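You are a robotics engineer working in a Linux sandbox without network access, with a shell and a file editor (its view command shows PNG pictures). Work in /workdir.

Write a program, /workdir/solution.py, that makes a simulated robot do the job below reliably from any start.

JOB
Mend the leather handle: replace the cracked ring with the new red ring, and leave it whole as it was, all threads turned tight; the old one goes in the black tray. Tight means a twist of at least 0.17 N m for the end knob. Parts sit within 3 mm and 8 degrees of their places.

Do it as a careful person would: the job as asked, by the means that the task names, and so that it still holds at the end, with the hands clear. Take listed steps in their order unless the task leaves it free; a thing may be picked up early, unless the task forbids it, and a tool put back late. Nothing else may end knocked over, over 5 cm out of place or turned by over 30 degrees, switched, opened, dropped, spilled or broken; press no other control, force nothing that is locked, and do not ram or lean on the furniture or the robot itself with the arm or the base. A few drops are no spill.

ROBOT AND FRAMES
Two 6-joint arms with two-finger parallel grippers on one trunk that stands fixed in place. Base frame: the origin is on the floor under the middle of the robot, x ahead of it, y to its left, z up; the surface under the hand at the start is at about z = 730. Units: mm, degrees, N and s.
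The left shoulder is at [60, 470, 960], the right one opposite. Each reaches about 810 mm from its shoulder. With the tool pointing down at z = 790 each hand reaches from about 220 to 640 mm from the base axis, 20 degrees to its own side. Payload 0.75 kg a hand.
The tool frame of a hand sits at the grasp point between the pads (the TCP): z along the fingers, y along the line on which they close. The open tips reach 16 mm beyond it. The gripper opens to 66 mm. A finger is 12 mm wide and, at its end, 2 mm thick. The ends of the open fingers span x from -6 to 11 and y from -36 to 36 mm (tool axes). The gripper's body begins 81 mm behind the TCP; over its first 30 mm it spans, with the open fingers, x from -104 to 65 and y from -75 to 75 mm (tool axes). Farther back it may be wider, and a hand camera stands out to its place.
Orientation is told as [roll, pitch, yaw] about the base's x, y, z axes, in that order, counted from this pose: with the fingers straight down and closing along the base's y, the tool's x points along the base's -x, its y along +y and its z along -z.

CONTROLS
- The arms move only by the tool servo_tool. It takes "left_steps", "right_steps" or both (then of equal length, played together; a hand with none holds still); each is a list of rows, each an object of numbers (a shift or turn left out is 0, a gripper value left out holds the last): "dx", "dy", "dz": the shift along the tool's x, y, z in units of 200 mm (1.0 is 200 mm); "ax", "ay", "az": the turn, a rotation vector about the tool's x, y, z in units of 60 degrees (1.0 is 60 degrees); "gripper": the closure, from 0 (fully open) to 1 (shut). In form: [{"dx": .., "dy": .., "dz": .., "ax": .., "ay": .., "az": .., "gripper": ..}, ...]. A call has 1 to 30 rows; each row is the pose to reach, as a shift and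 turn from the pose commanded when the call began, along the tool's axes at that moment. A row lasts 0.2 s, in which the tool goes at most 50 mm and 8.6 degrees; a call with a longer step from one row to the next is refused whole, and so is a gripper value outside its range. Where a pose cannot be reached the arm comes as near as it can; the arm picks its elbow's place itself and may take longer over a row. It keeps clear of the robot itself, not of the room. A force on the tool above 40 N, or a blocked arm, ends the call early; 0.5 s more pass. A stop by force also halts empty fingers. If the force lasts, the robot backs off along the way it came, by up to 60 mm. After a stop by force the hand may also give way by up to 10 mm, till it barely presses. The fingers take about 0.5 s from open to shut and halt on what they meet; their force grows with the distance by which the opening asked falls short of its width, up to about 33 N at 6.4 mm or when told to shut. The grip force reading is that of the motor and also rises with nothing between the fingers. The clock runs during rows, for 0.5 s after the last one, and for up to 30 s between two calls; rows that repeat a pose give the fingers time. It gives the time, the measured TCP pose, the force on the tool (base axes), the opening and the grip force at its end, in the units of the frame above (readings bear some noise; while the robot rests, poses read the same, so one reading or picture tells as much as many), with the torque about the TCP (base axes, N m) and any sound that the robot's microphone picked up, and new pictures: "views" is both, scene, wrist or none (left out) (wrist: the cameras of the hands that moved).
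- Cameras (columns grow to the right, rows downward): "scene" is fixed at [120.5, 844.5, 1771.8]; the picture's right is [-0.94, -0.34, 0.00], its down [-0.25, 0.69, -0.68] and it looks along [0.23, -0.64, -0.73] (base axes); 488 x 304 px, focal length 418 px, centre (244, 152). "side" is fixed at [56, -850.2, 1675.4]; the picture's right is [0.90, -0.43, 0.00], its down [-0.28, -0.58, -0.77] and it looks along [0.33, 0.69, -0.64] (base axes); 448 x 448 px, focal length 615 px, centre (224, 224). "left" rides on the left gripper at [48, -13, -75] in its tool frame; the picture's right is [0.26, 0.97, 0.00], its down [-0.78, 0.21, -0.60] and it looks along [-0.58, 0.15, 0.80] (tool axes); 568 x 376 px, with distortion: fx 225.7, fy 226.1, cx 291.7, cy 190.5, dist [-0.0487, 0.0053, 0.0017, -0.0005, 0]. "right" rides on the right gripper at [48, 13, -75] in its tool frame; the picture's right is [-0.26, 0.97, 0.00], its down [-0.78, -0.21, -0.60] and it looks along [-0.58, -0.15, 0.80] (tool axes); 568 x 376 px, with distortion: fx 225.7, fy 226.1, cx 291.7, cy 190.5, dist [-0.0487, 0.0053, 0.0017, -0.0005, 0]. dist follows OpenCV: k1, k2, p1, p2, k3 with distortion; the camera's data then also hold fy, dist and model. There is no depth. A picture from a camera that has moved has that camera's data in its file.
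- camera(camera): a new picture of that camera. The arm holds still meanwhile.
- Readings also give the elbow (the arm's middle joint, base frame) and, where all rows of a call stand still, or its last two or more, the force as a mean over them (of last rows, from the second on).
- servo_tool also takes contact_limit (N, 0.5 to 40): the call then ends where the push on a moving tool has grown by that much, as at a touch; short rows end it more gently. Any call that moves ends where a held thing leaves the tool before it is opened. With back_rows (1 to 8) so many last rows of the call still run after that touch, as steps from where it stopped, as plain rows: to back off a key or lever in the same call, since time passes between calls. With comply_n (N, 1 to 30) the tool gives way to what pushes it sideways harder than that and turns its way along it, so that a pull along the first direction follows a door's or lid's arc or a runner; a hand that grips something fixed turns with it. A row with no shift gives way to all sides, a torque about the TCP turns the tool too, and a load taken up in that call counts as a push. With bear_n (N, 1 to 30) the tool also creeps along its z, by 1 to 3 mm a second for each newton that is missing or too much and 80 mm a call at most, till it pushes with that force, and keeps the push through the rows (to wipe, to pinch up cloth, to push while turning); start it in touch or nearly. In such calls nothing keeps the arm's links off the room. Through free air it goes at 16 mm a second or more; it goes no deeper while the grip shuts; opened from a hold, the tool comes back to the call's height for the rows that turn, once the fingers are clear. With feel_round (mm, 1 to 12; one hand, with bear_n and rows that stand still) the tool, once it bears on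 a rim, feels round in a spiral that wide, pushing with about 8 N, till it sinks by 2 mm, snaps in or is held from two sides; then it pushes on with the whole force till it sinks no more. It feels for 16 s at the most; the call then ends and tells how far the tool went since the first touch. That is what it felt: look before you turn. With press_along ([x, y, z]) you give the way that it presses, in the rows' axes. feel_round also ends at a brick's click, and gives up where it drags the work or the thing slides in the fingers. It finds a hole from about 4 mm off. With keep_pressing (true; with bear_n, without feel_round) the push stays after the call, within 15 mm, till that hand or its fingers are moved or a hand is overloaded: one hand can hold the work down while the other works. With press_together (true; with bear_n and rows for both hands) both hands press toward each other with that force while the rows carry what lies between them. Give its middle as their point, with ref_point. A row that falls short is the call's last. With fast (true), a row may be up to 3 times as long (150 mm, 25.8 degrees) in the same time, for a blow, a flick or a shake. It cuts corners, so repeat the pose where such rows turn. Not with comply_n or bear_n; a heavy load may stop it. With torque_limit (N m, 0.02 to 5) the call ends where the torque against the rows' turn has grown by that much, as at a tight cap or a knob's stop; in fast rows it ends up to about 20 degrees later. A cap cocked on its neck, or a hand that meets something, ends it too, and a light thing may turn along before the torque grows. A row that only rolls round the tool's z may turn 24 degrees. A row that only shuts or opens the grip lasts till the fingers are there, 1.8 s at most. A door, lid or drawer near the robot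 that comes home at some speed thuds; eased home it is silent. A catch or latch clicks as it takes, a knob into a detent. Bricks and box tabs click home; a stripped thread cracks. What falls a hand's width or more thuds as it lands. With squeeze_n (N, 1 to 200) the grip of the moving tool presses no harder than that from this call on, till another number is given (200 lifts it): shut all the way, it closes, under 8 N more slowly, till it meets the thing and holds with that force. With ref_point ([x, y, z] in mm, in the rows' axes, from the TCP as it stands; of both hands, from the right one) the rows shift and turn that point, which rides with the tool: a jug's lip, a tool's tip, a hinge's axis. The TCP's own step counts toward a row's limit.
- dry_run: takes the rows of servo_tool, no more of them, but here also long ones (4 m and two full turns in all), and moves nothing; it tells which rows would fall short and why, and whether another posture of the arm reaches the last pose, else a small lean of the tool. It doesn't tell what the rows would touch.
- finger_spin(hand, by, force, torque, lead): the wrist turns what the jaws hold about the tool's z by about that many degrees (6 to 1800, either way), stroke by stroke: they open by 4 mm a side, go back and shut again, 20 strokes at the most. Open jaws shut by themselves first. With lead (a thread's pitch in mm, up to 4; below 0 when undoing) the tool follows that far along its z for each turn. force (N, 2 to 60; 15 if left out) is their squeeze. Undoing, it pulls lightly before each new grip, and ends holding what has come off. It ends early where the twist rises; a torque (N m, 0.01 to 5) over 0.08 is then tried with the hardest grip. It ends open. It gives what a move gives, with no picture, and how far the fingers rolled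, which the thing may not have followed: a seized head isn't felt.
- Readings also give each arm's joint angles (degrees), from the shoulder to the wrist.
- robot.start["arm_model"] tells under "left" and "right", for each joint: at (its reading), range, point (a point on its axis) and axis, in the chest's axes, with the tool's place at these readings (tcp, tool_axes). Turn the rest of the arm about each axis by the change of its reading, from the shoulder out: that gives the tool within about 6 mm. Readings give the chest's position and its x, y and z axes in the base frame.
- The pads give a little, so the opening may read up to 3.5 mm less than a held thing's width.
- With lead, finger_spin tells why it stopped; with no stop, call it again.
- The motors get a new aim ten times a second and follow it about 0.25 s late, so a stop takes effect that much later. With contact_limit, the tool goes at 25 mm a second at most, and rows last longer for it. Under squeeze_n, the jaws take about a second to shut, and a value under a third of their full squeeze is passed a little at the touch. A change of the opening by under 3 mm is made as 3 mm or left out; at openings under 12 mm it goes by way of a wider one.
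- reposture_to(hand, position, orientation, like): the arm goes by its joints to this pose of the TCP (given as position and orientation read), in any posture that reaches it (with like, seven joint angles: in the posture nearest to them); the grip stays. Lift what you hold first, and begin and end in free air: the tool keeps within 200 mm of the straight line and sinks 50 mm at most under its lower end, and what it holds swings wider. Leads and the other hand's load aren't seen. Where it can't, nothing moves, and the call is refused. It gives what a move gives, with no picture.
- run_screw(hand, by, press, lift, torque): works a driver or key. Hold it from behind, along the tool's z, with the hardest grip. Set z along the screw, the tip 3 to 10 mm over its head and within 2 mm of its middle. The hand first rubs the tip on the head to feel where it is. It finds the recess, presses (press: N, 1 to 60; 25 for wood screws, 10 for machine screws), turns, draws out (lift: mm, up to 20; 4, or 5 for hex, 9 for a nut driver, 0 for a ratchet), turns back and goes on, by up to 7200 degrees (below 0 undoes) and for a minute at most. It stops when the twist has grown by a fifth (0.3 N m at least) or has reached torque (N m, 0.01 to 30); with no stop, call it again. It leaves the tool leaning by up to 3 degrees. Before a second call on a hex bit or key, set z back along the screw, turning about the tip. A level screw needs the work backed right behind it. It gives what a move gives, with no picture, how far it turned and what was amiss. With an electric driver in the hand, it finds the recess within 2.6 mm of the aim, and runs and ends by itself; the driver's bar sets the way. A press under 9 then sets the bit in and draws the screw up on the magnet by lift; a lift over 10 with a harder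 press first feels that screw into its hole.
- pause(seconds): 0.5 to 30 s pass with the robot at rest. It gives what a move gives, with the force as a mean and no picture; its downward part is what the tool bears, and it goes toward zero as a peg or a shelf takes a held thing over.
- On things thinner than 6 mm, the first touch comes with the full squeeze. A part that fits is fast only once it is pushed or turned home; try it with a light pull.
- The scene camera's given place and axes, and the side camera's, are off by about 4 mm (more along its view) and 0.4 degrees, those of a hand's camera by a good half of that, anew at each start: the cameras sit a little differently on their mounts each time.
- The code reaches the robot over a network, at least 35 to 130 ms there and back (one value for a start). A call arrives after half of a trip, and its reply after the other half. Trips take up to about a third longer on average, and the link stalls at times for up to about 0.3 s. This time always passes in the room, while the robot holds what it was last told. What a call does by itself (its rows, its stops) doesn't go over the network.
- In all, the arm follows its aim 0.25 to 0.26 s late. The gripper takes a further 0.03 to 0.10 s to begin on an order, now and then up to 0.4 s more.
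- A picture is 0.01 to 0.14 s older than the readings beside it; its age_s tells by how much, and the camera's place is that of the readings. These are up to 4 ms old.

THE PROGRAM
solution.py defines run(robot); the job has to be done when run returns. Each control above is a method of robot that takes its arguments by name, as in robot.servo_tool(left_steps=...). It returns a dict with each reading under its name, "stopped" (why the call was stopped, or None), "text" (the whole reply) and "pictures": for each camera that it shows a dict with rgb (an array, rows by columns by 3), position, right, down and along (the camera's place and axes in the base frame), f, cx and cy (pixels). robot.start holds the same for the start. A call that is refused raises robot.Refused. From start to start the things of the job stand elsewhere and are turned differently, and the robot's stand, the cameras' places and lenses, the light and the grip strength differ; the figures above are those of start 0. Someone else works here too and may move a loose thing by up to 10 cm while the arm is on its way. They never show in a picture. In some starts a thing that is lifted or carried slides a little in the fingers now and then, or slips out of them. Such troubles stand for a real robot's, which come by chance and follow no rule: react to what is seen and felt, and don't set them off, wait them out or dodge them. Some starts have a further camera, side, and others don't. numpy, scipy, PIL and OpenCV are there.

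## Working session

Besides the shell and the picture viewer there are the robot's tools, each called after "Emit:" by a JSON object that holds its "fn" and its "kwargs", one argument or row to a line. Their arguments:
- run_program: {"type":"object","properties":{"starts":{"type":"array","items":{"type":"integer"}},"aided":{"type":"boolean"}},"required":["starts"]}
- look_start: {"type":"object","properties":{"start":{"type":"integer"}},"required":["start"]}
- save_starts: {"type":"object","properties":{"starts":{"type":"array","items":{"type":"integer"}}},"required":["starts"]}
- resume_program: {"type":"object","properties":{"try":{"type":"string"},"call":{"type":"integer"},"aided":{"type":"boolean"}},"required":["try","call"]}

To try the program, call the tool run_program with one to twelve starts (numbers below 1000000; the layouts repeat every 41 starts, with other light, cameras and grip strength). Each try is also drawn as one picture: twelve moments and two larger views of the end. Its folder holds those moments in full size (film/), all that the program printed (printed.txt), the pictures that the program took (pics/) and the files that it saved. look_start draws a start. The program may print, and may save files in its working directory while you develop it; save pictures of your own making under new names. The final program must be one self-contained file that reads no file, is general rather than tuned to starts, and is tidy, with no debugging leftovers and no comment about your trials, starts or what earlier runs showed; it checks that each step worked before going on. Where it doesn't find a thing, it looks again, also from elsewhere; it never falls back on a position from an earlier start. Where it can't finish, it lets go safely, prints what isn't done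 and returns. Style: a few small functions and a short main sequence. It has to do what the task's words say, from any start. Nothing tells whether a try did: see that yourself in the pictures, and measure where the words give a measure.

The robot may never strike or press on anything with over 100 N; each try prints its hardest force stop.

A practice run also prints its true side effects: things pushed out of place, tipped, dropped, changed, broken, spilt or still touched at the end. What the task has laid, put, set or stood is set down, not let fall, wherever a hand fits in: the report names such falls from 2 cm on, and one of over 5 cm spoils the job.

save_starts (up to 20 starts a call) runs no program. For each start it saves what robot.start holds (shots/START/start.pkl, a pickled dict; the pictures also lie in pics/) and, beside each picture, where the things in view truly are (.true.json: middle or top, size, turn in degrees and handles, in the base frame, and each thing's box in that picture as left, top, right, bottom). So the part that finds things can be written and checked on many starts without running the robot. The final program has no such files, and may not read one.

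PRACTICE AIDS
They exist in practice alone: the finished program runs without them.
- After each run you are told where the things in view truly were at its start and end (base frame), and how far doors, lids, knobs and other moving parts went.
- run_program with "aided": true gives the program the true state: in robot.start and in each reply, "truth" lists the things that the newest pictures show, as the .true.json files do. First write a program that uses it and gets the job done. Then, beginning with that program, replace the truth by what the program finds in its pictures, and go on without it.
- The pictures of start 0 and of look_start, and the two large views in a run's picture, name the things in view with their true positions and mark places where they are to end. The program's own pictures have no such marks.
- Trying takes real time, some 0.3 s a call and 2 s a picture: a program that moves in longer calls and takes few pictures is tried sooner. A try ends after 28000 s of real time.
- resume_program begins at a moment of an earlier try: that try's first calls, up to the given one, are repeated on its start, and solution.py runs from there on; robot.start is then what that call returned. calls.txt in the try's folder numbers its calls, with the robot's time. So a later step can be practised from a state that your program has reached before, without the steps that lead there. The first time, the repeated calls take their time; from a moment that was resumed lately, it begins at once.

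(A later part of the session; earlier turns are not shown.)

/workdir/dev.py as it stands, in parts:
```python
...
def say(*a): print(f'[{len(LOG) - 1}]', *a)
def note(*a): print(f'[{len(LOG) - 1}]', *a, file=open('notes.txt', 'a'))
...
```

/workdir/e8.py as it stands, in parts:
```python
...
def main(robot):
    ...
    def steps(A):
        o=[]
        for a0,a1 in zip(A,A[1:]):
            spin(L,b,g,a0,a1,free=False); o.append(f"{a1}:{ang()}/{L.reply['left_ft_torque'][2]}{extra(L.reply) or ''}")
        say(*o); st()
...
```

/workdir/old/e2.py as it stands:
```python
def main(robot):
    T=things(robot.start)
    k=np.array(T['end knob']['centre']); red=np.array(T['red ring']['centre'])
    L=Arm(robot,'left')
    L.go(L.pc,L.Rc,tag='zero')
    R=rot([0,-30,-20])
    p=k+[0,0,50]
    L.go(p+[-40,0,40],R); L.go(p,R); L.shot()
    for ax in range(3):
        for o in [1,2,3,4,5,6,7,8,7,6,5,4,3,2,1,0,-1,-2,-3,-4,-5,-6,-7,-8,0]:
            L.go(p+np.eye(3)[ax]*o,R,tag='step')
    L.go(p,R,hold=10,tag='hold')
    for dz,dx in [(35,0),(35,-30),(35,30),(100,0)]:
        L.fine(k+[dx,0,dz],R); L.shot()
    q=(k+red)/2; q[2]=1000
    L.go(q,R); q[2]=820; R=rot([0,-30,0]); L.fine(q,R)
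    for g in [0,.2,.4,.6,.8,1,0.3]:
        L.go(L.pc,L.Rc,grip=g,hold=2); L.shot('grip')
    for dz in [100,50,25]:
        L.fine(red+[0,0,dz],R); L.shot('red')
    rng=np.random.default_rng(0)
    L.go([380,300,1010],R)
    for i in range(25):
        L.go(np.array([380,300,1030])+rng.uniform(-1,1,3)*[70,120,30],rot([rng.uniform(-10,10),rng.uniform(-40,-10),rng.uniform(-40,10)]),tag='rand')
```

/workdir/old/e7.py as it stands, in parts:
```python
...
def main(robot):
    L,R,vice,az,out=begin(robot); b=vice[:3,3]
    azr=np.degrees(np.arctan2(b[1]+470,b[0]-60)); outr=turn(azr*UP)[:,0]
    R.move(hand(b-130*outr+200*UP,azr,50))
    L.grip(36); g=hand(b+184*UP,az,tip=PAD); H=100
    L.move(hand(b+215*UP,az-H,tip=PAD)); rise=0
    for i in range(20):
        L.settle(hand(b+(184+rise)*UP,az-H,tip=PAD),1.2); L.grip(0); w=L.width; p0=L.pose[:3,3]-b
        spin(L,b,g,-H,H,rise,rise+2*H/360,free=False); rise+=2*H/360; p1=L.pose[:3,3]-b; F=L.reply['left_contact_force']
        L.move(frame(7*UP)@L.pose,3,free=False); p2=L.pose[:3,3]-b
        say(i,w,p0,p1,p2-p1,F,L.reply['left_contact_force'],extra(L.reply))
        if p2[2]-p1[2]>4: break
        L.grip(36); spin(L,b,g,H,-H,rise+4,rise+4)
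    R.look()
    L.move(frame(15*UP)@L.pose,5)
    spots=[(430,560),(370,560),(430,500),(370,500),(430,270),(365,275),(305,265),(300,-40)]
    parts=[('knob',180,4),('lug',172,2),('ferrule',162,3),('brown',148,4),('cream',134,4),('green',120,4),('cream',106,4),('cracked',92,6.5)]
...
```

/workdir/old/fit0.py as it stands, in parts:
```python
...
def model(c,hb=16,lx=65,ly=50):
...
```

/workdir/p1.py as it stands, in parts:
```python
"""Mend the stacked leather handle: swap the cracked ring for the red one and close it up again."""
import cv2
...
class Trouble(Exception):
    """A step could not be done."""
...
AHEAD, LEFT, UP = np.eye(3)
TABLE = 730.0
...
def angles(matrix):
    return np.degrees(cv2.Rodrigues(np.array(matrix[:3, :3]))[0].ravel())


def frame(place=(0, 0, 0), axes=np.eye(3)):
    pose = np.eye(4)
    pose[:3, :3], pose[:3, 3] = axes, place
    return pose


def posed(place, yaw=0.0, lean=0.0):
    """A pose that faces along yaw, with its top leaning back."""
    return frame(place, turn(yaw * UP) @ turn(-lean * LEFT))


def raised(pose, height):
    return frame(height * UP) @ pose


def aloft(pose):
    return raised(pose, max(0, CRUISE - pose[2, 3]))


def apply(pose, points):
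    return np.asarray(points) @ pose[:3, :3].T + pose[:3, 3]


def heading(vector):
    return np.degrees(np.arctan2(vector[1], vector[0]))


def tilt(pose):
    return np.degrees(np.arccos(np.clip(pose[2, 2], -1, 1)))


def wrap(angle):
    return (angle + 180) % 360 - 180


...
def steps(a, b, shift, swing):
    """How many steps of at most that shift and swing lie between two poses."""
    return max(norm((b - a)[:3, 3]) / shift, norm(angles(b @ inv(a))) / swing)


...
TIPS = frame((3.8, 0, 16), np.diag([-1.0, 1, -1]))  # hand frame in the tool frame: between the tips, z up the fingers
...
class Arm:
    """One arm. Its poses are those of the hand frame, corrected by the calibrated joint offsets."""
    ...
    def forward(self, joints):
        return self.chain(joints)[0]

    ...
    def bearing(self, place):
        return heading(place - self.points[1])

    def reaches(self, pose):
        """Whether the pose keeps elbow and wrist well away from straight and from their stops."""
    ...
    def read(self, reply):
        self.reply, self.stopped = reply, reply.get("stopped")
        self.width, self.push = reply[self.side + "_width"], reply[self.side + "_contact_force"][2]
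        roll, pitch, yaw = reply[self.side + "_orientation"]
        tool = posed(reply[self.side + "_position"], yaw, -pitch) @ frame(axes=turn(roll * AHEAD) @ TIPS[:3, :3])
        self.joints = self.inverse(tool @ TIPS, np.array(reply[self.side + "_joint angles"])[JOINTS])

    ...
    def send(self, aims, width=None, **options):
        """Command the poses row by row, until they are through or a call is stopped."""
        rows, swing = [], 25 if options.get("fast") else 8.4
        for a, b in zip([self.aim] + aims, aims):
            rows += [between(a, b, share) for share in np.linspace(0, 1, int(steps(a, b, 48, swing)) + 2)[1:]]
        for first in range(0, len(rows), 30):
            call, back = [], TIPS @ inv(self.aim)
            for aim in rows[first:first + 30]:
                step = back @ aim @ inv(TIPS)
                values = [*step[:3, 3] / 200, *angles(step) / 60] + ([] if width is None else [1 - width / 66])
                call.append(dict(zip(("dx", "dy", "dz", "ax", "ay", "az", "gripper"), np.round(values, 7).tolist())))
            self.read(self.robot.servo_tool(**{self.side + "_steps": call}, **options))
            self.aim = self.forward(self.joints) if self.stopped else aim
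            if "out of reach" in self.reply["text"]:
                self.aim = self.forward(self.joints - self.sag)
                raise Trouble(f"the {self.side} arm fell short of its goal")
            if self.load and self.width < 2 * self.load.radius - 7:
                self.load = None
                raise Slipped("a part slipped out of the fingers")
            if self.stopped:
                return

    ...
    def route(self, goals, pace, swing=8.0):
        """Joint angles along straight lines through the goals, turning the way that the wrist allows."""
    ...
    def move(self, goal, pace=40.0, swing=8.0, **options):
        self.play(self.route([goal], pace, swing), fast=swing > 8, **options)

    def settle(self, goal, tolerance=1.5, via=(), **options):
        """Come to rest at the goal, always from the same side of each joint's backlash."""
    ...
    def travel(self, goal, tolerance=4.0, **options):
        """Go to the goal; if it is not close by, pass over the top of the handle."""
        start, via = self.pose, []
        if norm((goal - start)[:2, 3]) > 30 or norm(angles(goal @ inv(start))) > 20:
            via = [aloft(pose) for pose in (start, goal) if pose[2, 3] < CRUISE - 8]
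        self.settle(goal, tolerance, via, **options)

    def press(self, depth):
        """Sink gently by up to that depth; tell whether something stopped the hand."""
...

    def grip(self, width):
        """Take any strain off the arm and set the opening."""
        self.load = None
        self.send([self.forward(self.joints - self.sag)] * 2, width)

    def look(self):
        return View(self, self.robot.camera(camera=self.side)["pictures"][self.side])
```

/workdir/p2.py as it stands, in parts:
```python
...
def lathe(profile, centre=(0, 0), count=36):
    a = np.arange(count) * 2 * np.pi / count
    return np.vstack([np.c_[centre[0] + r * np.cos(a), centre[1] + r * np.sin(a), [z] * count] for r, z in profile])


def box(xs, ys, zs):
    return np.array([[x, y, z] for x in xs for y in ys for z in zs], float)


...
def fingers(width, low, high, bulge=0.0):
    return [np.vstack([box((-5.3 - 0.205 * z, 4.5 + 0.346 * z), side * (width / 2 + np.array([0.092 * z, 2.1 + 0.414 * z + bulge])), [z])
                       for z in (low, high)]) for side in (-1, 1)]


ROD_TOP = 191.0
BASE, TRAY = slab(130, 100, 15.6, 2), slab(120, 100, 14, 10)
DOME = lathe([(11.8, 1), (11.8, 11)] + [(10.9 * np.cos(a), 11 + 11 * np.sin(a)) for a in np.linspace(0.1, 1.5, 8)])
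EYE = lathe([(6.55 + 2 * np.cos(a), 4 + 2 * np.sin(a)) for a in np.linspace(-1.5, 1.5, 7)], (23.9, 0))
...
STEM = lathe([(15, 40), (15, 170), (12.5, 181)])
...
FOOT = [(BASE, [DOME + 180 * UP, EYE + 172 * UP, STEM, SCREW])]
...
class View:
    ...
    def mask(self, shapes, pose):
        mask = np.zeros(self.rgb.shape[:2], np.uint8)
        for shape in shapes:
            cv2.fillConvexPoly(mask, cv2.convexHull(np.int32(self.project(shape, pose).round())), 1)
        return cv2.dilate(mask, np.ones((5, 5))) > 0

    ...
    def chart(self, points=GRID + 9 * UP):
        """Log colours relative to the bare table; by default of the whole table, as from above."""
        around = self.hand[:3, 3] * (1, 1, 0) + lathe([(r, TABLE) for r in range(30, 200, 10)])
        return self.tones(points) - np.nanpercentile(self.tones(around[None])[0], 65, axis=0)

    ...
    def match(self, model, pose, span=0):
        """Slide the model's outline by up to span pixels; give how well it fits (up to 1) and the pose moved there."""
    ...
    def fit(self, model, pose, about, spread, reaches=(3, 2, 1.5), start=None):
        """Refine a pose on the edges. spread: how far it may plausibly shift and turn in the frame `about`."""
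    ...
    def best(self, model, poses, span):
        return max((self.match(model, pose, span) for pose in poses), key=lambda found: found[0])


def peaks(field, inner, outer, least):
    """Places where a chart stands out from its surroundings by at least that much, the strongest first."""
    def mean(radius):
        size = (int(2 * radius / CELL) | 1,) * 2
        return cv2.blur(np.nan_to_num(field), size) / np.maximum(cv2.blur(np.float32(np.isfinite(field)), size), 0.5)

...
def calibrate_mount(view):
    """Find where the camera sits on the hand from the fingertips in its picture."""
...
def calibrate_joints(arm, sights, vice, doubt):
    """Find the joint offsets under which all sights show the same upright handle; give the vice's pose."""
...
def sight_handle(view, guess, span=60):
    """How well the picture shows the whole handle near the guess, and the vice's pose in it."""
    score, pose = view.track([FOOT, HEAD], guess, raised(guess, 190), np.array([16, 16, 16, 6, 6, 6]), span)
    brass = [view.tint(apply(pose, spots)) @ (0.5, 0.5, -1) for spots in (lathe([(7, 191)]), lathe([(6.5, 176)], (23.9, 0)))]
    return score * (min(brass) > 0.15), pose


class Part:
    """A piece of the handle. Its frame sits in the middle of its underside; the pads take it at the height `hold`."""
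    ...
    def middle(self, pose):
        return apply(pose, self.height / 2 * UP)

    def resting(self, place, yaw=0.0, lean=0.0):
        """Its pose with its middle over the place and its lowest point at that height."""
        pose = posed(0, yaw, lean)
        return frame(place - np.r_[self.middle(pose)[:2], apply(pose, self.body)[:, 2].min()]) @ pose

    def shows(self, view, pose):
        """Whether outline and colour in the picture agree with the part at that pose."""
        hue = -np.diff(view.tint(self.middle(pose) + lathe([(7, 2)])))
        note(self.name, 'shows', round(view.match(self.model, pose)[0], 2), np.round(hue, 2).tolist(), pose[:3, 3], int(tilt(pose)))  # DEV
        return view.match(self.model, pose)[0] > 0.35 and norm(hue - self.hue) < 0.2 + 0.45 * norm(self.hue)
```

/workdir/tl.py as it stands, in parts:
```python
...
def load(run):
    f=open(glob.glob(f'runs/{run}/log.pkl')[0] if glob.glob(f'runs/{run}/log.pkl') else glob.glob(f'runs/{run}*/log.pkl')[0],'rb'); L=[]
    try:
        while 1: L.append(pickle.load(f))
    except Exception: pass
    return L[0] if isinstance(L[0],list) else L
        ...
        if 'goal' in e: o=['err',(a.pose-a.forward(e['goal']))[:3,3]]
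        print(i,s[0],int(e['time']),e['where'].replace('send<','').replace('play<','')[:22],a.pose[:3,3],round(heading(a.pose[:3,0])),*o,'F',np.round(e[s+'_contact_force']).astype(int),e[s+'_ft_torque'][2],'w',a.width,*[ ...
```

```bash
cd /workdir && sed -i 's/\[0\], 65, axis=0)/[0], 75, axis=0)/; s/np.round(hue, 2).tolist()/np.round(hue.tolist(), 2).tolist()/' p2.py && cat >> p2.py <<'E'

    def grip(self, pose, yaw, lean):
        """The hand's pose that takes the part at that pose."""
        return posed(apply(pose, self.hold * UP) + 0.04 * abs(lean) * UP, yaw, lean) @ frame(-3 * UP)

    def grips(self, pose, bearing, lean):
        """All ways to take the part, the handiest first."""
        if tilt(pose) > 20:
            way = heading(pose[:3, 2])
            return [self.grip(pose, way + 90 - 90 * side, -side * lean) for lean in (30, 15, 0, -15, -30) for side in (1, -1)]
        yaws = bearing + np.array(sorted(range(-120, 121, 10), key=abs))
        if self.name == "lug":
            yaws = [yaw for turned in (0, 180) for yaw in yaws if abs(wrap(yaw + turned - heading(pose[:3, 0]))) < 27]
        return [self.grip(pose, yaw, lean) for lean in (lean, 12, 22, 0, 35, -22) for yaw in yaws]

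    def carried(self, place, yaw):
        """The hand's pose that holds the part as upright as it can, resting at the place."""
        hand = posed(0, yaw, np.clip(np.degrees(np.arctan2(self.held[0, 2], self.held[2, 2])), -30, 35))
        pose = hand @ self.held
        return frame(place - np.r_[pose[:2, 3], apply(pose, self.body)[:, 2].min()]) @ hand
E
cat > p3.py <<'E'


# ---------------------------------------------------------------- the bench: what lies where

OPEN, SHUT = 42, 12
POSTS = {"left": (480, 190), "right": (-430, -130)}  # where each hand overlooks the table; it rests at the first
HAND = np.array([[(-11, -31, -2), (12, 31, 18)], [(-19, -46, 18), (25, 46, 50)],
                 [(-28, -78, 50), (38, 78, 80)], [(-88, -88, 75), (120, 88, 400)]])  # boxes, with a margin


def post(y):
    return posed((260, y, TABLE + 380), 0, 10)


def clearance(pose, obstacles):
    local = apply(inv(pose), obstacles)[:, None]
    return np.maximum(HAND[:, 0] - local, local - HAND[:, 1]).max(2).min()


def inside(pose, place, length, width):
    return pose is not None and np.all(np.abs(apply(inv(pose), place)[:2]) < (length / 2, width / 2))


class Bench:
    def __init__(self, robot):
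        self.left, self.right = Arm(robot, "left"), Arm(robot, "right")
        brass, cream = (0.26, 0.85), (0.04, 0.08)
        self.knob = Part("knob", 180, brass, 11.8, 22)
        self.lug = Part("lug", 172, brass, 11.3, 8, 0.6, hold=5)
        self.stack = [self.lug, Part("ferrule", 162, (0.02, 0.04), 13.3, 10, 1.9, hold=5), Part("brown ring", 148, (0.3, 0.12)),
                      Part("upper cream ring", 134, cream), Part("green ring", 120, (-0.2, 0.12)), Part("lower cream ring", 106, cream)]
        self.cracked = Part("cracked ring", 92, (0.25, 0.03), hold=9.5)
        self.red = Part("red ring", 92, (0.87, -0.05), hold=9.5)
        self.parts = [self.knob, *self.stack, self.cracked, self.red]
        self.overviews, self.vice, self.spares, self.bin = [], None, None, None
        self.lean = self.swing = self.facing = self.undone = 0

    def use(self, arm):
        """Send the other arm out of the way."""
        other = self.right if arm is self.left else self.left
        rest = post(POSTS[other.side][0])
        if steps(other.pose, rest, 50, 15) > 1:
            other.travel(rest, 12, width=66)
        return arm

    def rod(self, height):
        return self.vice[:3, 3] + height * UP

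    def survey(self):
        """Look the table over, calibrate both arms on the handle, and find the trays and the red ring."""
        self.overviews = []
        for arm in (self.left, self.right):
            for y in POSTS[arm.side]:
                self.use(arm).travel(post(y), 12, width=66)
                if not calibrate_mount(arm.look()):
                    raise Trouble(f"the {arm.side} camera does not show the fingertips")
                self.overviews.append(arm.look())
            if arm is self.left:
                self.find_vice()
                self.calibrate(arm, [(30, 245, 0), (10, 218, 50), (0, 218, 0), (10, 218, -50), (55, 215, 0), (55, 165, 0)], 30)
            else:
                self.calibrate(arm, [(230, 260, 0), (200, 200, 0)], 0.02)
        self.plan_strokes()
        reds = [found for view in self.overviews[:2] for found in peaks(view.chart() @ (1, -1, 0), 10, 30, 0.15)]
        reds = [(strength, place) for strength, place in reds if 100 < norm(place - self.rod(0)) < 500]
        if reds:
            self.red.pose = frame(max(reds, key=lambda found: found[0])[1] + 4 * UP)
            self.spares = self.sight_tray(self.overviews[:2], self.red.pose[:3, 3] - 4 * UP)
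        self.bin = self.sight_bin(self.overviews[2:])
        note('survey', self.vice[:3, 3], heading(self.vice[:3, 0]), [p if p is None else (p[:3, 3], int(heading(p[:3, 0]))) for p in (self.red.pose, self.spares, self.bin)], self.lean, self.swing)  # DEV

    def face_handle(self, arm, back, height, turned=0):
        """Look at the handle from that far short of it, leaning no more than the reach needs."""
        yaw = arm.bearing(self.rod(0))
        for extra in range(0, 200, 40):
            place = apply(posed(self.rod(height), yaw), -(back + extra) * AHEAD)
            for pose in (posed(place, yaw + turned, lean) for lean in range(0, 31, 6)):
                if arm.reaches(pose) and arm.reaches(aloft(pose)):
                    arm.travel(pose, width=66)
                    return arm.look()
        raise Trouble("the handle is out of reach")

    def find_vice(self):
        greens = [place for view in self.overviews for _, place in peaks(view.chart() @ (-1, 1, 0), 45, 100, 0.07)]
        for place in sorted(greens, key=lambda place: norm(place[:2] - (400, 150)))[:5]:
            self.vice = frame(place)
            view = self.face_handle(self.left, 40, 290)
            _, pose = view.best(FOOT, [posed(place, yaw) for yaw in range(0, 180, 4)], 45)
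            score, pose = max((sight_handle(view, pose @ posed(0, yaw), 25) for yaw in (0, 180)), key=lambda found: found[0])
            note('vice', place, round(score, 2), pose[:3, 3])  # DEV
            if score > 0.45:
                self.vice = calibrate_joints(self.left, [(view, inv(view.camera) @ pose)], posed(place, heading(pose[:3, 0])), 100)
                return
        raise Trouble("the handle in its vice was not found")

    def calibrate(self, arm, stands, doubt):
        sights = []
        for stand in stands:
            view = self.face_handle(arm, *stand)
            score, pose = sight_handle(view, view.match(FOOT, self.vice, 40)[1], 20)
            note('sight', arm.side, round(score, 2), apply(pose, 190 * UP) - self.rod(190), angles(pose @ inv(self.vice)))  # DEV
            if score > 0.45:
                sights.append((view, inv(view.camera) @ pose))
                self.vice = calibrate_joints(arm, sights, self.vice, doubt)
        note('offsets', arm.offset, [(apply(v.camera @ s, 190 * UP) - self.rod(190)).round(1).tolist() for v, s in sights])  # DEV
        if len(sights) < len(stands) - 2:
            raise Trouble("the handle is not seen clearly")

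    def plan_strokes(self):
        """Choose the least lean at which the left hand can work on the handle, and its swing to either side."""
        self.facing = self.left.bearing(self.rod(0))
        for self.lean, self.swing in ((0, 110), (8, 90), (14, 70), (20, 62), (25, 50)):
            places = [(self.rod(222), self.swing), (apply(posed(self.rod(222), self.facing), 22 * AHEAD), 0)]
            if all(self.left.reaches(posed(place, self.facing + side * yaw, self.lean)) for place, yaw in places for side in (-1, 1)):
                return
        raise Trouble("the handle is out of reach")

    def sight_tray(self, views, place):
        score, pose = max((view.best([(TRAY, [])], [posed(place, yaw) for yaw in range(0, 180, 5)], 30) for view in views), key=lambda found: found[0])
        note('tray', round(score, 2), pose[:3, 3])  # DEV
        return pose if score > 0.3 else None

    def sight_bin(self, views):
        """The black tray's pose, if these pictures show it."""
        darks = [(strength, place, view) for view in views for strength, place in peaks(-view.chart().mean(2), 40, 100, 0.3)
                 if norm(place - self.rod(0)) > 110 and place[0] > 240]
        for _, place, view in sorted(darks, key=lambda found: -found[0])[:3]:
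            pose = self.sight_tray([view], place)
            if pose is not None and view.match([(TRAY, [])], pose)[0] > 0.6:
                return pose
        return None

    def floor(self, place):
        """The height of whatever a part at that place lies on."""
        trays = any(inside(tray, place, 115, 95) for tray in (self.spares, self.bin))
        return TABLE + (15.6 if inside(self.vice, place, 130, 100) else 4 if trays else 0)

    def obstacles(self, part):
        """Points on everything that the hand has to keep clear of while it deals with the part."""
        plate, x, y = box(np.linspace(-1, 1, 13), np.linspace(-1, 1, 11), [1]), *self.vice[:2, 3]
        points = [apply(self.vice, shape) for shape in (
            plate * (65, 50, 16), plate[::3] * (25, 25, 46), plate[::3] * (24, 14, 36) + 40 * LEFT,
            lathe([(14, z) for z in range(50, 201, 15)], count=8), EYE[::24] + 172 * UP)]
        points += [apply(tray, plate[np.abs(plate[:, :2]).max(1) == 1] * (58, 48, 14)) for tray in (self.spares, self.bin) if tray is not None]
        points += [apply(other.pose, shape[::7]) for other in self.parts if other is not part and other.pose is not None for shape, _ in other.model]
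        points += [box([x + 140 + 0.35 * z], y + np.arange(-330, 291, 20), [TABLE + z]) for z in range(10, 270, 40)]  # room for the leaflet
        return np.vstack(points + [box([195], range(-500, 800, 25), [TABLE + 103])])  # the robot's own stand

    def best_grip(self, arm, part, pose, least=-14):
        """The clearest grip in reach on the part at that pose, or None."""
        obstacles = self.obstacles(part)
        grips = part.grips(pose, arm.bearing(pose[:3, 3]), self.lean * (arm is self.left))
        for room, grip in sorted(((min(clearance(grip, obstacles), 0), grip) for grip in grips), key=lambda found: -found[0]):
            if room >= least and arm.reaches(grip) and arm.reaches(aloft(grip)):
                return grip
        return None

    def sight_part(self, arm, part, guess, fallen, span=30):
        """Look at a loose part from close by; its pose, or None if it is not there."""
        view = arm.look()
        score, pose = view.match(part.model, guess, span)
        if fallen or score < 0.35 or norm((pose - guess)[:3, 3]) > 12:
            found = []
            for height in {self.floor(place) for place in part.middle(guess) + lathe([(12, 0)], count=8)}:
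                place = np.r_[part.middle(guess)[:2], height]
                flat = [part.resting(place, yaw) for yaw in range(0, 360, 8 if part is self.lug else 360)]
                tipped = [part.resting(place, yaw, 90) for yaw in range(0, 360, 12)]
                for poses, odds in ((flat, 0.1 if part.name in ("ferrule", "lug") else 0.02), (tipped, 0)):
                    score, pose = view.best(part.model, poses, span)
                    found.append((score + odds, pose))
            pose = max(found, key=lambda found: found[0])[1]
        doubt = 1.5 if arm is self.left and not fallen else 6
        pose = view.fit(part.model, pose, frame(part.middle(pose)), np.array([6, 6, doubt, 0.3, 0.3, 10]))
        return pose if part.shows(view, pose) else None

    def approach(self, arm, part, guess, fallen=False):
        """Hover over where the part should lie, with that arm if it can, and note its pose. Give the arm, or None."""
        for arm in (arm, self.right if arm is self.left else self.left):
            grip = self.best_grip(arm, part, guess)
            if grip is not None:
                self.use(arm).travel(raised(grip, 45 if fallen else 32), width=OPEN)
                part.pose = self.sight_part(arm, part, guess, fallen, 45)
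                return None if part.pose is None else arm
        return None

    def search(self, part):
        """Find a part that has gone astray by what has changed on the table since the survey."""
        part.pose = None
        known = [part.middle(other.pose) for other in self.parts if other.pose is not None]
        if self.lug.pose is not None:
            known.append(apply(self.lug.pose, EYE.mean(0)))
        for views in (self.overviews[1::-1], self.overviews[2:]):
            leads = []
            for before in views:
                self.use(before.arm).travel(before.hand, 1.5, width=66)
                view = before.arm.look()
                view.blind |= view.mask([STEM, DOME + 180 * UP, EYE + 172 * UP], self.vice)
                chart = view.chart()
                change = chart - before.chart()
                field = chart @ (1, -1, 0) if part is self.red else np.abs(change.mean(2)) + norm(np.diff(change), axis=2)
                leads += [(strength, place) for strength, place in peaks(field, 10, 26, 0.04)
                          if norm(place[:2] - view.hand[:2, 3]) < 450 and all(norm((place - spot)[:2]) > 22 for spot in known)]
            tried = []
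            note('leads', part.name, [(round(float(s), 2), p[:2].tolist()) for s, p in sorted(leads, key=lambda found: -found[0])[:6]])  # DEV
            for _, place in sorted(leads, key=lambda found: -found[0]):
                if len(tried) < 4 and all(norm(place - spot) > 20 for spot in tried):
                    tried.append(place)
                    if self.approach(self.left, part, frame([*place[:2], self.floor(place)]), fallen=True):
                        if all(norm(part.middle(part.pose) - spot) > 15 for spot in known):
                            return
                        part.pose = None
        raise Trouble(f"the {part.name} was not found")


# ---------------------------------------------------------------- handling loose parts

def clasp(arm, part, pose):
    """Shut the fingers on a part at that pose; tell whether they have it."""
    arm.grip(SHUT)
    if arm.width > 2 * part.radius + 1.5:
        arm.grip(SHUT)
    note('clasp', part.name, arm.width, (inv(arm.pose) @ pose)[:3, 3])  # DEV
    if not -5 < arm.width - 2 * part.radius < 3:
        return False
    part.pose, part.held, arm.load = None, inv(arm.pose) @ pose, part
    part.held[1, 3] -= part.middle(part.held)[1]
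    return True


def inspect(view, part):
    """Measure how the part sits in the fingers."""
    hand = view.hand
    expected, about = hand @ part.held, hand @ frame(3 * UP)
    start = view.match(part.model, expected, 18)[1]
    pose = view.fit(part.model, expected, about, np.array([6, 2, 5, 0.5, 10, 15]), (4, 3, 2, 1.5), start)
    note('inspect', part.name, part.held[:3, 3], (inv(hand) @ pose)[:3, 3], angles(inv(expected) @ pose), round(view.match(part.model, pose)[0], 2))  # DEV
    if abs((part.middle(pose) - part.middle(expected))[2]) < 3 and tilt(inv(expected) @ pose) < 8:
        pose = view.fit(part.model, expected, about, np.array([6, 2, 0.4, 0.1, 0.1, 15]), start=start)
    if view.match(part.model, pose)[0] > 0.3:
        part.held = inv(hand) @ pose


def set_down(bench, arm, part, place, yaw):
    """Lower the held part until it rests at the place, let go, and see where it lies."""
    arm.travel(part.carried(place + 14 * UP, yaw))
    if not arm.press(22) and not arm.press(12):
        raise Trouble(f"the {part.name} met nothing to rest on")
    pose = arm.pose @ part.held
    note('down', part.name, pose[:3, 3] - place, arm.push)  # DEV
    arm.grip(OPEN)
    arm.settle(raised(arm.pose, 32), 4)
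    part.pose = bench.sight_part(arm, part, pose, tilt(pose) > 15)
    if part.pose is None:
        raise Trouble(f"the {part.name} is not where it was set down")


def free_spot(bench, arm, part, taker):
    """A bare place near the handle, and a yaw, where the arm can set the part down and the taker can pick it up."""
    obstacles, (x, y, _) = bench.obstacles(part), bench.rod(0)
    places = box(np.arange(max(285, x - 190), x + 90, 15), np.arange(y - 300, y + 560, 15), [TABLE])
    for place in sorted(places, key=lambda place: norm(place - bench.rod(0) - (0, 200 if taker is bench.left else 0, 0))):
        if norm((obstacles - place)[:, :2], axis=1).min() < 44 or bench.floor(place) > TABLE:
            continue
        for yaw in arm.bearing(place) + np.array([0, 30, -30, 60, -60, 90, -90]):
            pose = part.carried(place, yaw)
            if clearance(pose, obstacles) > 5 and arm.reaches(pose) and arm.reaches(aloft(pose)):
                standing = posed(place, heading((pose @ part.held)[:3, 0]))
                grip = bench.best_grip(taker, part, standing, 0)
                if grip is not None and (taker is bench.right or rod_yaw(bench, part, inv(grip) @ standing) is not None):
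                    return place, yaw
                if part is not bench.lug:
                    break
    raise Trouble(f"there is no room to set the {part.name} down")


def park(bench, arm, part):
    set_down(bench, arm, part, *free_spot(bench, arm, part, bench.right if part is bench.cracked else bench.left))


def pick_up(bench, arm, part):
    """Pick a loose part up, with that arm if it can; give the arm that holds it."""
    helper = part.pose is not None and bench.approach(arm, part, part.pose)
    if not helper:
        bench.search(part)
        helper = bench.approach(arm, part, part.pose)
    for _ in range(3):
        grip = bench.best_grip(helper, part, part.pose) if helper and part.pose is not None else None
        if grip is None:
            raise Trouble(f"the {part.name} cannot be taken where it lies")
        if steps(helper.pose, grip, 2, 25) < 1:
            break
        if steps(aloft(helper.pose), aloft(grip), 8, 15) > 1:
            helper.travel(raised(grip, 25))
        helper.settle(grip, 1.2)
        part.pose = bench.sight_part(helper, part, part.pose, False, 12)
    if part.pose is None or not clasp(helper, part, part.pose):
        raise Trouble(f"the fingers missed the {part.name}")
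    return helper


def fetch(bench, arm, part):
    """End with the part upright in that arm's hand, setting it down in between as often as that takes."""
    for _ in range(4):
        helper = pick_up(bench, arm, part)
        if helper is arm and (arm is bench.right or rod_yaw(bench, part, part.held) is not None):
            return
        park(bench, helper, part)
    raise Trouble(f"the {part.name} could not be taken upright")


# ---------------------------------------------------------------- working on the rod

def rod_yaw(bench, part, held):
    """The hand's yaw for putting a part that is held like this on the rod; None if that grip will not do."""
    lean = np.degrees(np.arctan2(held[0, 2], held[2, 2]))
    yaw = bench.facing
    if part is bench.lug:
        yaw = heading(bench.vice[:3, 0]) - heading((posed(0, 0, lean) @ held)[:3, 0])
    return yaw if -8 < lean < 30 and bench.left.reaches(posed(bench.rod(210), yaw, lean + 1)) else None


def lug_yaw(bench):
    """Which way the lug's eye points while the lug is on the rod."""
    view, eye = bench.face_handle(bench.left, 10, 222), bench.lug.model[-2:]
    score, pose = view.best(eye, [posed(bench.rod(172), yaw) for yaw in range(0, 360, 5)], 3)
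    note('lug yaw', round(score, 2), wrap(heading(apply(pose, EYE.mean(0)) - bench.rod(0)) - heading(bench.vice[:3, 0])))  # DEV
    return heading(apply(pose, EYE.mean(0)) - bench.rod(0)) if score > 0.4 else None


def grip_on_rod(bench, part, yaw=None, rise=0.0):
    """Grip the part at its place on the rod; tell whether it is there."""
    arm, pose = bench.use(bench.left), frame(bench.rod(part.seat + rise))
    yaw = bench.facing if yaw is None else yaw
    if part is bench.lug:
        eye = lug_yaw(bench)
        if eye is None:
            return False
        across = wrap(2 * (eye - yaw)) / 2
        pose, yaw = pose @ posed(0, eye), yaw + across - np.clip(across, -22, 22)
    grip = part.grip(pose, yaw, bench.lean)
    if steps(aloft(arm.pose), aloft(grip), 5, 10) > 1:
        arm.travel(aloft(grip), width=OPEN)
    arm.settle(grip, 1.2, width=OPEN)
    if clasp(arm, part, pose):
        return True
    arm.grip(OPEN)
    return False


def lift_off(bench, part):
    arm = bench.left
    arm.move(aloft(arm.pose), 14, free=False)
    park(bench, arm, part)


def sight_rod(bench, view, bare):
    """Where the rod's tip is; bare is the height from which the rod is uncovered."""
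    rod = [(lathe([(3, bare), (3, ROD_TOP - 1), (2.2, ROD_TOP)]), [lathe([(3, bare)])])]
    score, start = view.match(rod, bench.vice, 7)
    pose = view.fit(rod, bench.vice, frame(bench.rod(ROD_TOP)), np.array([1, 1, 0.05, 0.3, 0.3, 0.05]), (2, 1.5), start)
    note('rod', round(score, 2), round(view.match(FOOT, bench.vice, 2)[0], 2), apply(pose, ROD_TOP * UP) - bench.rod(ROD_TOP))  # DEV
    return apply(pose if score > 0.4 else bench.vice, ROD_TOP * UP)


def thread(bench, part):
    """Bring the held part's bore over the rod's tip and ease it on."""
    arm = bench.left
    for shift in (0, 1.2, -1.2):
        yaw = rod_yaw(bench, part, part.held)
        if yaw is not None:
            arm.travel(part.carried(apply(posed(bench.rod(ROD_TOP + 10), yaw), 20 * AHEAD), yaw), 2.5)
            view = arm.look()
            inspect(view, part)
            yaw = rod_yaw(bench, part, part.held)
        if yaw is None:
            raise Trouble(f"the {part.name} has shifted in the fingers")
        tip = apply(posed(sight_rod(bench, view, part.seat), yaw), shift * AHEAD)
        arm.settle(part.carried(tip + 4 * UP, yaw), 0.6)
        arm.look()  # DEV
        arm.press(14)
        note('thread', part.name, (arm.pose @ part.held)[:3, 3] - tip, arm.push)  # DEV
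        if (arm.pose @ part.held)[2, 3] > tip[2] - 3:
            arm.feel(3)
            note('felt', part.name, (arm.pose @ part.held)[:3, 3] - tip, arm.push, extra(arm.reply))  # DEV
        if (arm.pose @ part.held)[2, 3] < tip[2] - 3:
            return
        arm.move(raised(arm.pose, 12), 6)
    raise Trouble(f"the {part.name} does not go onto the rod")


def seat(bench, part, rise=0.0):
    """Slide the held part down the rod until it rests, and let go."""
    arm, height = bench.left, TABLE + part.seat + rise
    if (arm.pose @ part.held)[2, 3] > height + 5:
        arm.move(part.carried(bench.rod(part.seat + rise + 3), heading(arm.pose[:3, 0])), 12, free=False)
    arm.press(9)
    gap = (arm.pose @ part.held)[2, 3] - height
    note('seat', part.name, round(gap, 1), arm.push)  # DEV
    if gap > 6:
        raise Trouble(f"the {part.name} sticks above its place")
    arm.grip(OPEN)


def stroke(bench, way, pace, **options):
    """Take the knob at one end of the swing and turn it toward the other; way is 1 to undo and -1 to do up."""
    arm, knob = bench.left, bench.knob
    first, last = bench.facing - way * bench.swing, bench.facing + way * bench.swing
    rise = np.clip(bench.undone / 360, 0, THREAD)
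    if norm(arm.pose[:2, 3] - bench.vice[:2, 3]) < 8:
        arm.move(knob.grip(frame(bench.rod(knob.seat + rise + 4)), first, bench.lean), swing=22, width=OPEN)
    if not grip_on_rod(bench, knob, first, rise):
        return False
    lead = way * bench.swing / 180 - (way < 0)
    arm.move(raised(knob.grip(arm.pose @ knob.held, last, bench.lean), lead), swing=pace, free=False, **options)
    bench.undone += wrap(heading(arm.pose[:3, 0]) - bench.facing) + way * bench.swing
    note('stroke', int(bench.undone), arm.reply['left_ft_torque'][2], arm.reply['left_contact_force'], arm.stopped)  # DEV
    return True


def comes_off(arm):
    """Pull lightly at the held knob; tell whether it follows."""
    for _ in range(2):
        before = arm.pose
        arm.move(raised(before, 6), 6, free=False)
        note('pull', round((arm.pose - before)[2, 3], 1), arm.push)  # DEV
        if (arm.pose - before)[2, 3] < 3:
            return False
    return True


def twist(arm):
    return arm.reply[arm.side + "_ft_torque"][2]


def tighten(bench, idle):
    """Turn the held knob on in small steps; tell whether its twist has risen well above the idle one."""
    arm, knob, last = bench.left, bench.knob, idle
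    for _ in range(12):
        if (twist(arm) + last) / 2 > idle + TIGHT:
            return True
        last, yaw = twist(arm), heading(arm.pose[:3, 0]) - 5
        if wrap(yaw - bench.facing) < -bench.swing - 10:
            break
        arm.move(posed(arm.pose[:3, 3], yaw, bench.lean), free=False)
        bench.undone -= 5
        note('tighten', int(bench.undone), twist(arm), idle)  # DEV
    return False


# ---------------------------------------------------------------- the steps of the job

THREAD = 6.0  # length of the knob's thread, of 1 mm pitch
TIGHT = 0.24  # N m


def unscrew(bench, knob):
    while bench.undone < 360 * (THREAD + 4):
        if not stroke(bench, 1, 16):
            return bench.search(knob)
        if bench.undone > 360 * (THREAD - 2) and comes_off(bench.left):
            return lift_off(bench, knob)
        bench.left.grip(OPEN)
    raise Trouble("the knob does not come off")


def take_off(bench, part):
    if part.pose is not None:
        return
    if grip_on_rod(bench, part):
        lift_off(bench, part)
    else:
        bench.search(part)


def discard(bench, part):
    arm = bench.right
    fetch(bench, arm, part)
    for height in (200, 90):
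        if bench.bin is None:
            views = []
            for y in POSTS[arm.side]:
                arm.travel(post(y), 12)
                views.append(arm.look())
            bench.bin = bench.sight_bin(views)
        if bench.bin is None:
            raise Trouble("the black tray was not found")
        place = bench.bin[:3, 3] + 4 * UP
        yaws = [yaw for yaw in arm.bearing(place) + np.array([0, -30, 30, -60, 60, -90, 90]) if arm.reaches(part.carried(place, yaw)) and arm.reaches(aloft(part.carried(place, yaw)))]
        yaw = max(yaws or [arm.bearing(place)], key=lambda yaw: min(clearance(part.carried(place, yaw), bench.obstacles(part)), 0))
        arm.travel(part.carried(place + height * UP, yaw))
        bench.bin = bench.sight_bin([arm.look()])
    if bench.bin is None:
        raise Trouble("the black tray is not where it was")
    set_down(bench, arm, part, bench.bin[:3, 3] + 4 * UP, yaw)
    arm.travel(aloft(arm.pose), 12, width=66)
    bench.bin = bench.sight_bin([arm.look()])
    if not inside(bench.bin, part.middle(part.pose), 100, 80):
        raise Trouble("the cracked ring is not in the black tray")


def put_on(bench, part):
    rise = THREAD * (part is bench.knob)
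    if part.pose is None and grip_on_rod(bench, part, rise=rise):
        bench.left.move(raised(bench.left.pose, 3), free=False)
    else:
        fetch(bench, bench.left, part)
        thread(bench, part)
    seat(bench, part, rise)


def align(bench, lug):
    arm = bench.left
    for _ in range(5):
        eye = lug_yaw(bench)
        if eye is None:
            raise Trouble("the lug's eye is not seen")
        error = wrap(heading(bench.vice[:3, 0]) - eye)
        if abs(error) < 4:
            return
        if grip_on_rod(bench, lug):
            yaw = np.clip(wrap(heading(arm.pose[:3, 0]) - bench.facing) + error, -bench.swing, bench.swing)
            arm.move(posed(arm.pose[:3, 3], bench.facing + yaw, bench.lean), free=False)
            arm.grip(OPEN)
    raise Trouble("the lug does not point the way it did")


def screw_on(bench, knob):
    arm, twists = bench.left, []
    put_on(bench, knob)
    bench.undone = 360 * THREAD
    while bench.undone > -360 * 3:
        near = bench.undone < 360 + 2 * bench.swing
        if not (stroke(bench, -1, 8, torque_limit=0.15) if near else stroke(bench, -1, 16)):
            raise Trouble("the knob has left the rod")
        if not near:
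            twists.append(twist(arm))
            if len(twists) == 4 and comes_off(arm):
                raise Trouble("the knob has not caught its thread")
        elif (arm.stopped or twist(arm) > np.median(twists) + 0.1) and tighten(bench, np.median(twists)):
            return arm.grip(OPEN)
        arm.grip(OPEN)
    raise Trouble("the knob does not get tight")


def let_go(bench):
    """Set down whatever is held, and open the hands."""
    for arm in (bench.left, bench.right):
        if arm.load:
            arm.move(aloft(arm.pose), 14, free=False)
            inspect(arm.look(), arm.load)
            park(bench, arm, arm.load)
        if arm.width < OPEN - 4:
            arm.grip(OPEN)


def attempt(bench, step, *parts):
    """Do a step, starting it afresh after any trouble."""
    for tries_left in range(5, -1, -1):
        try:
            let_go(bench)
            note('STEP', step.__name__, [p.name for p in parts], bench.left.reply['time'])  # DEV
            return step(bench, *parts)
        except Trouble as trouble:
            say('trouble', step.__name__, [p.name for p in parts], trouble); note('TROUBLE', trouble)  # DEV
            if not tries_left:
                raise


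def run(robot):
    bench = Bench(robot)
    plan = [(Bench.survey,), (unscrew, bench.knob)]
    plan += [(take_off, part) for part in [*bench.stack, bench.cracked]]
    plan += [(discard, bench.cracked)]
    plan += [(put_on, part) for part in [bench.red, *bench.stack[::-1]]]
    plan += [(align, bench.lug), (screw_on, bench.knob)]
    try:
        while plan:
            attempt(bench, *plan[0])
            plan.pop(0)
    except (Trouble, robot.Refused) as trouble:
        print(f"Stopped, as {trouble}. Not done:", len(plan))
    bench.use(bench.left)
    bench.use(bench.right)
E
python3 - <<'E'
s=open('p1.py').read()
s=s.replace('''    def grip(self''','''    def feel(self, radius):
        """Bear down lightly and feel round for a hole."""
        down = (TIPS @ inv(self.forward(self.joints)) @ self.forward(self.route([raised(self.pose, -20)], 20)[-1] - self.offset) @ inv(TIPS))[:3, 3]
        self.send([self.aim] * 2, bear_n=5, feel_round=radius, press_along=(down / norm(down)).tolist())

    def grip(self''')
s=s.replace("self.width < 2 * self.load.radius - 7","self.width < 17")
open('p1.py','w').write(s)
E
grep -h -o "stopped[^']*\|left hand out[^']*" runs/00[3-6]*/printed.txt | sort | uniq -c | head
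```

```text
      1 stopped
```

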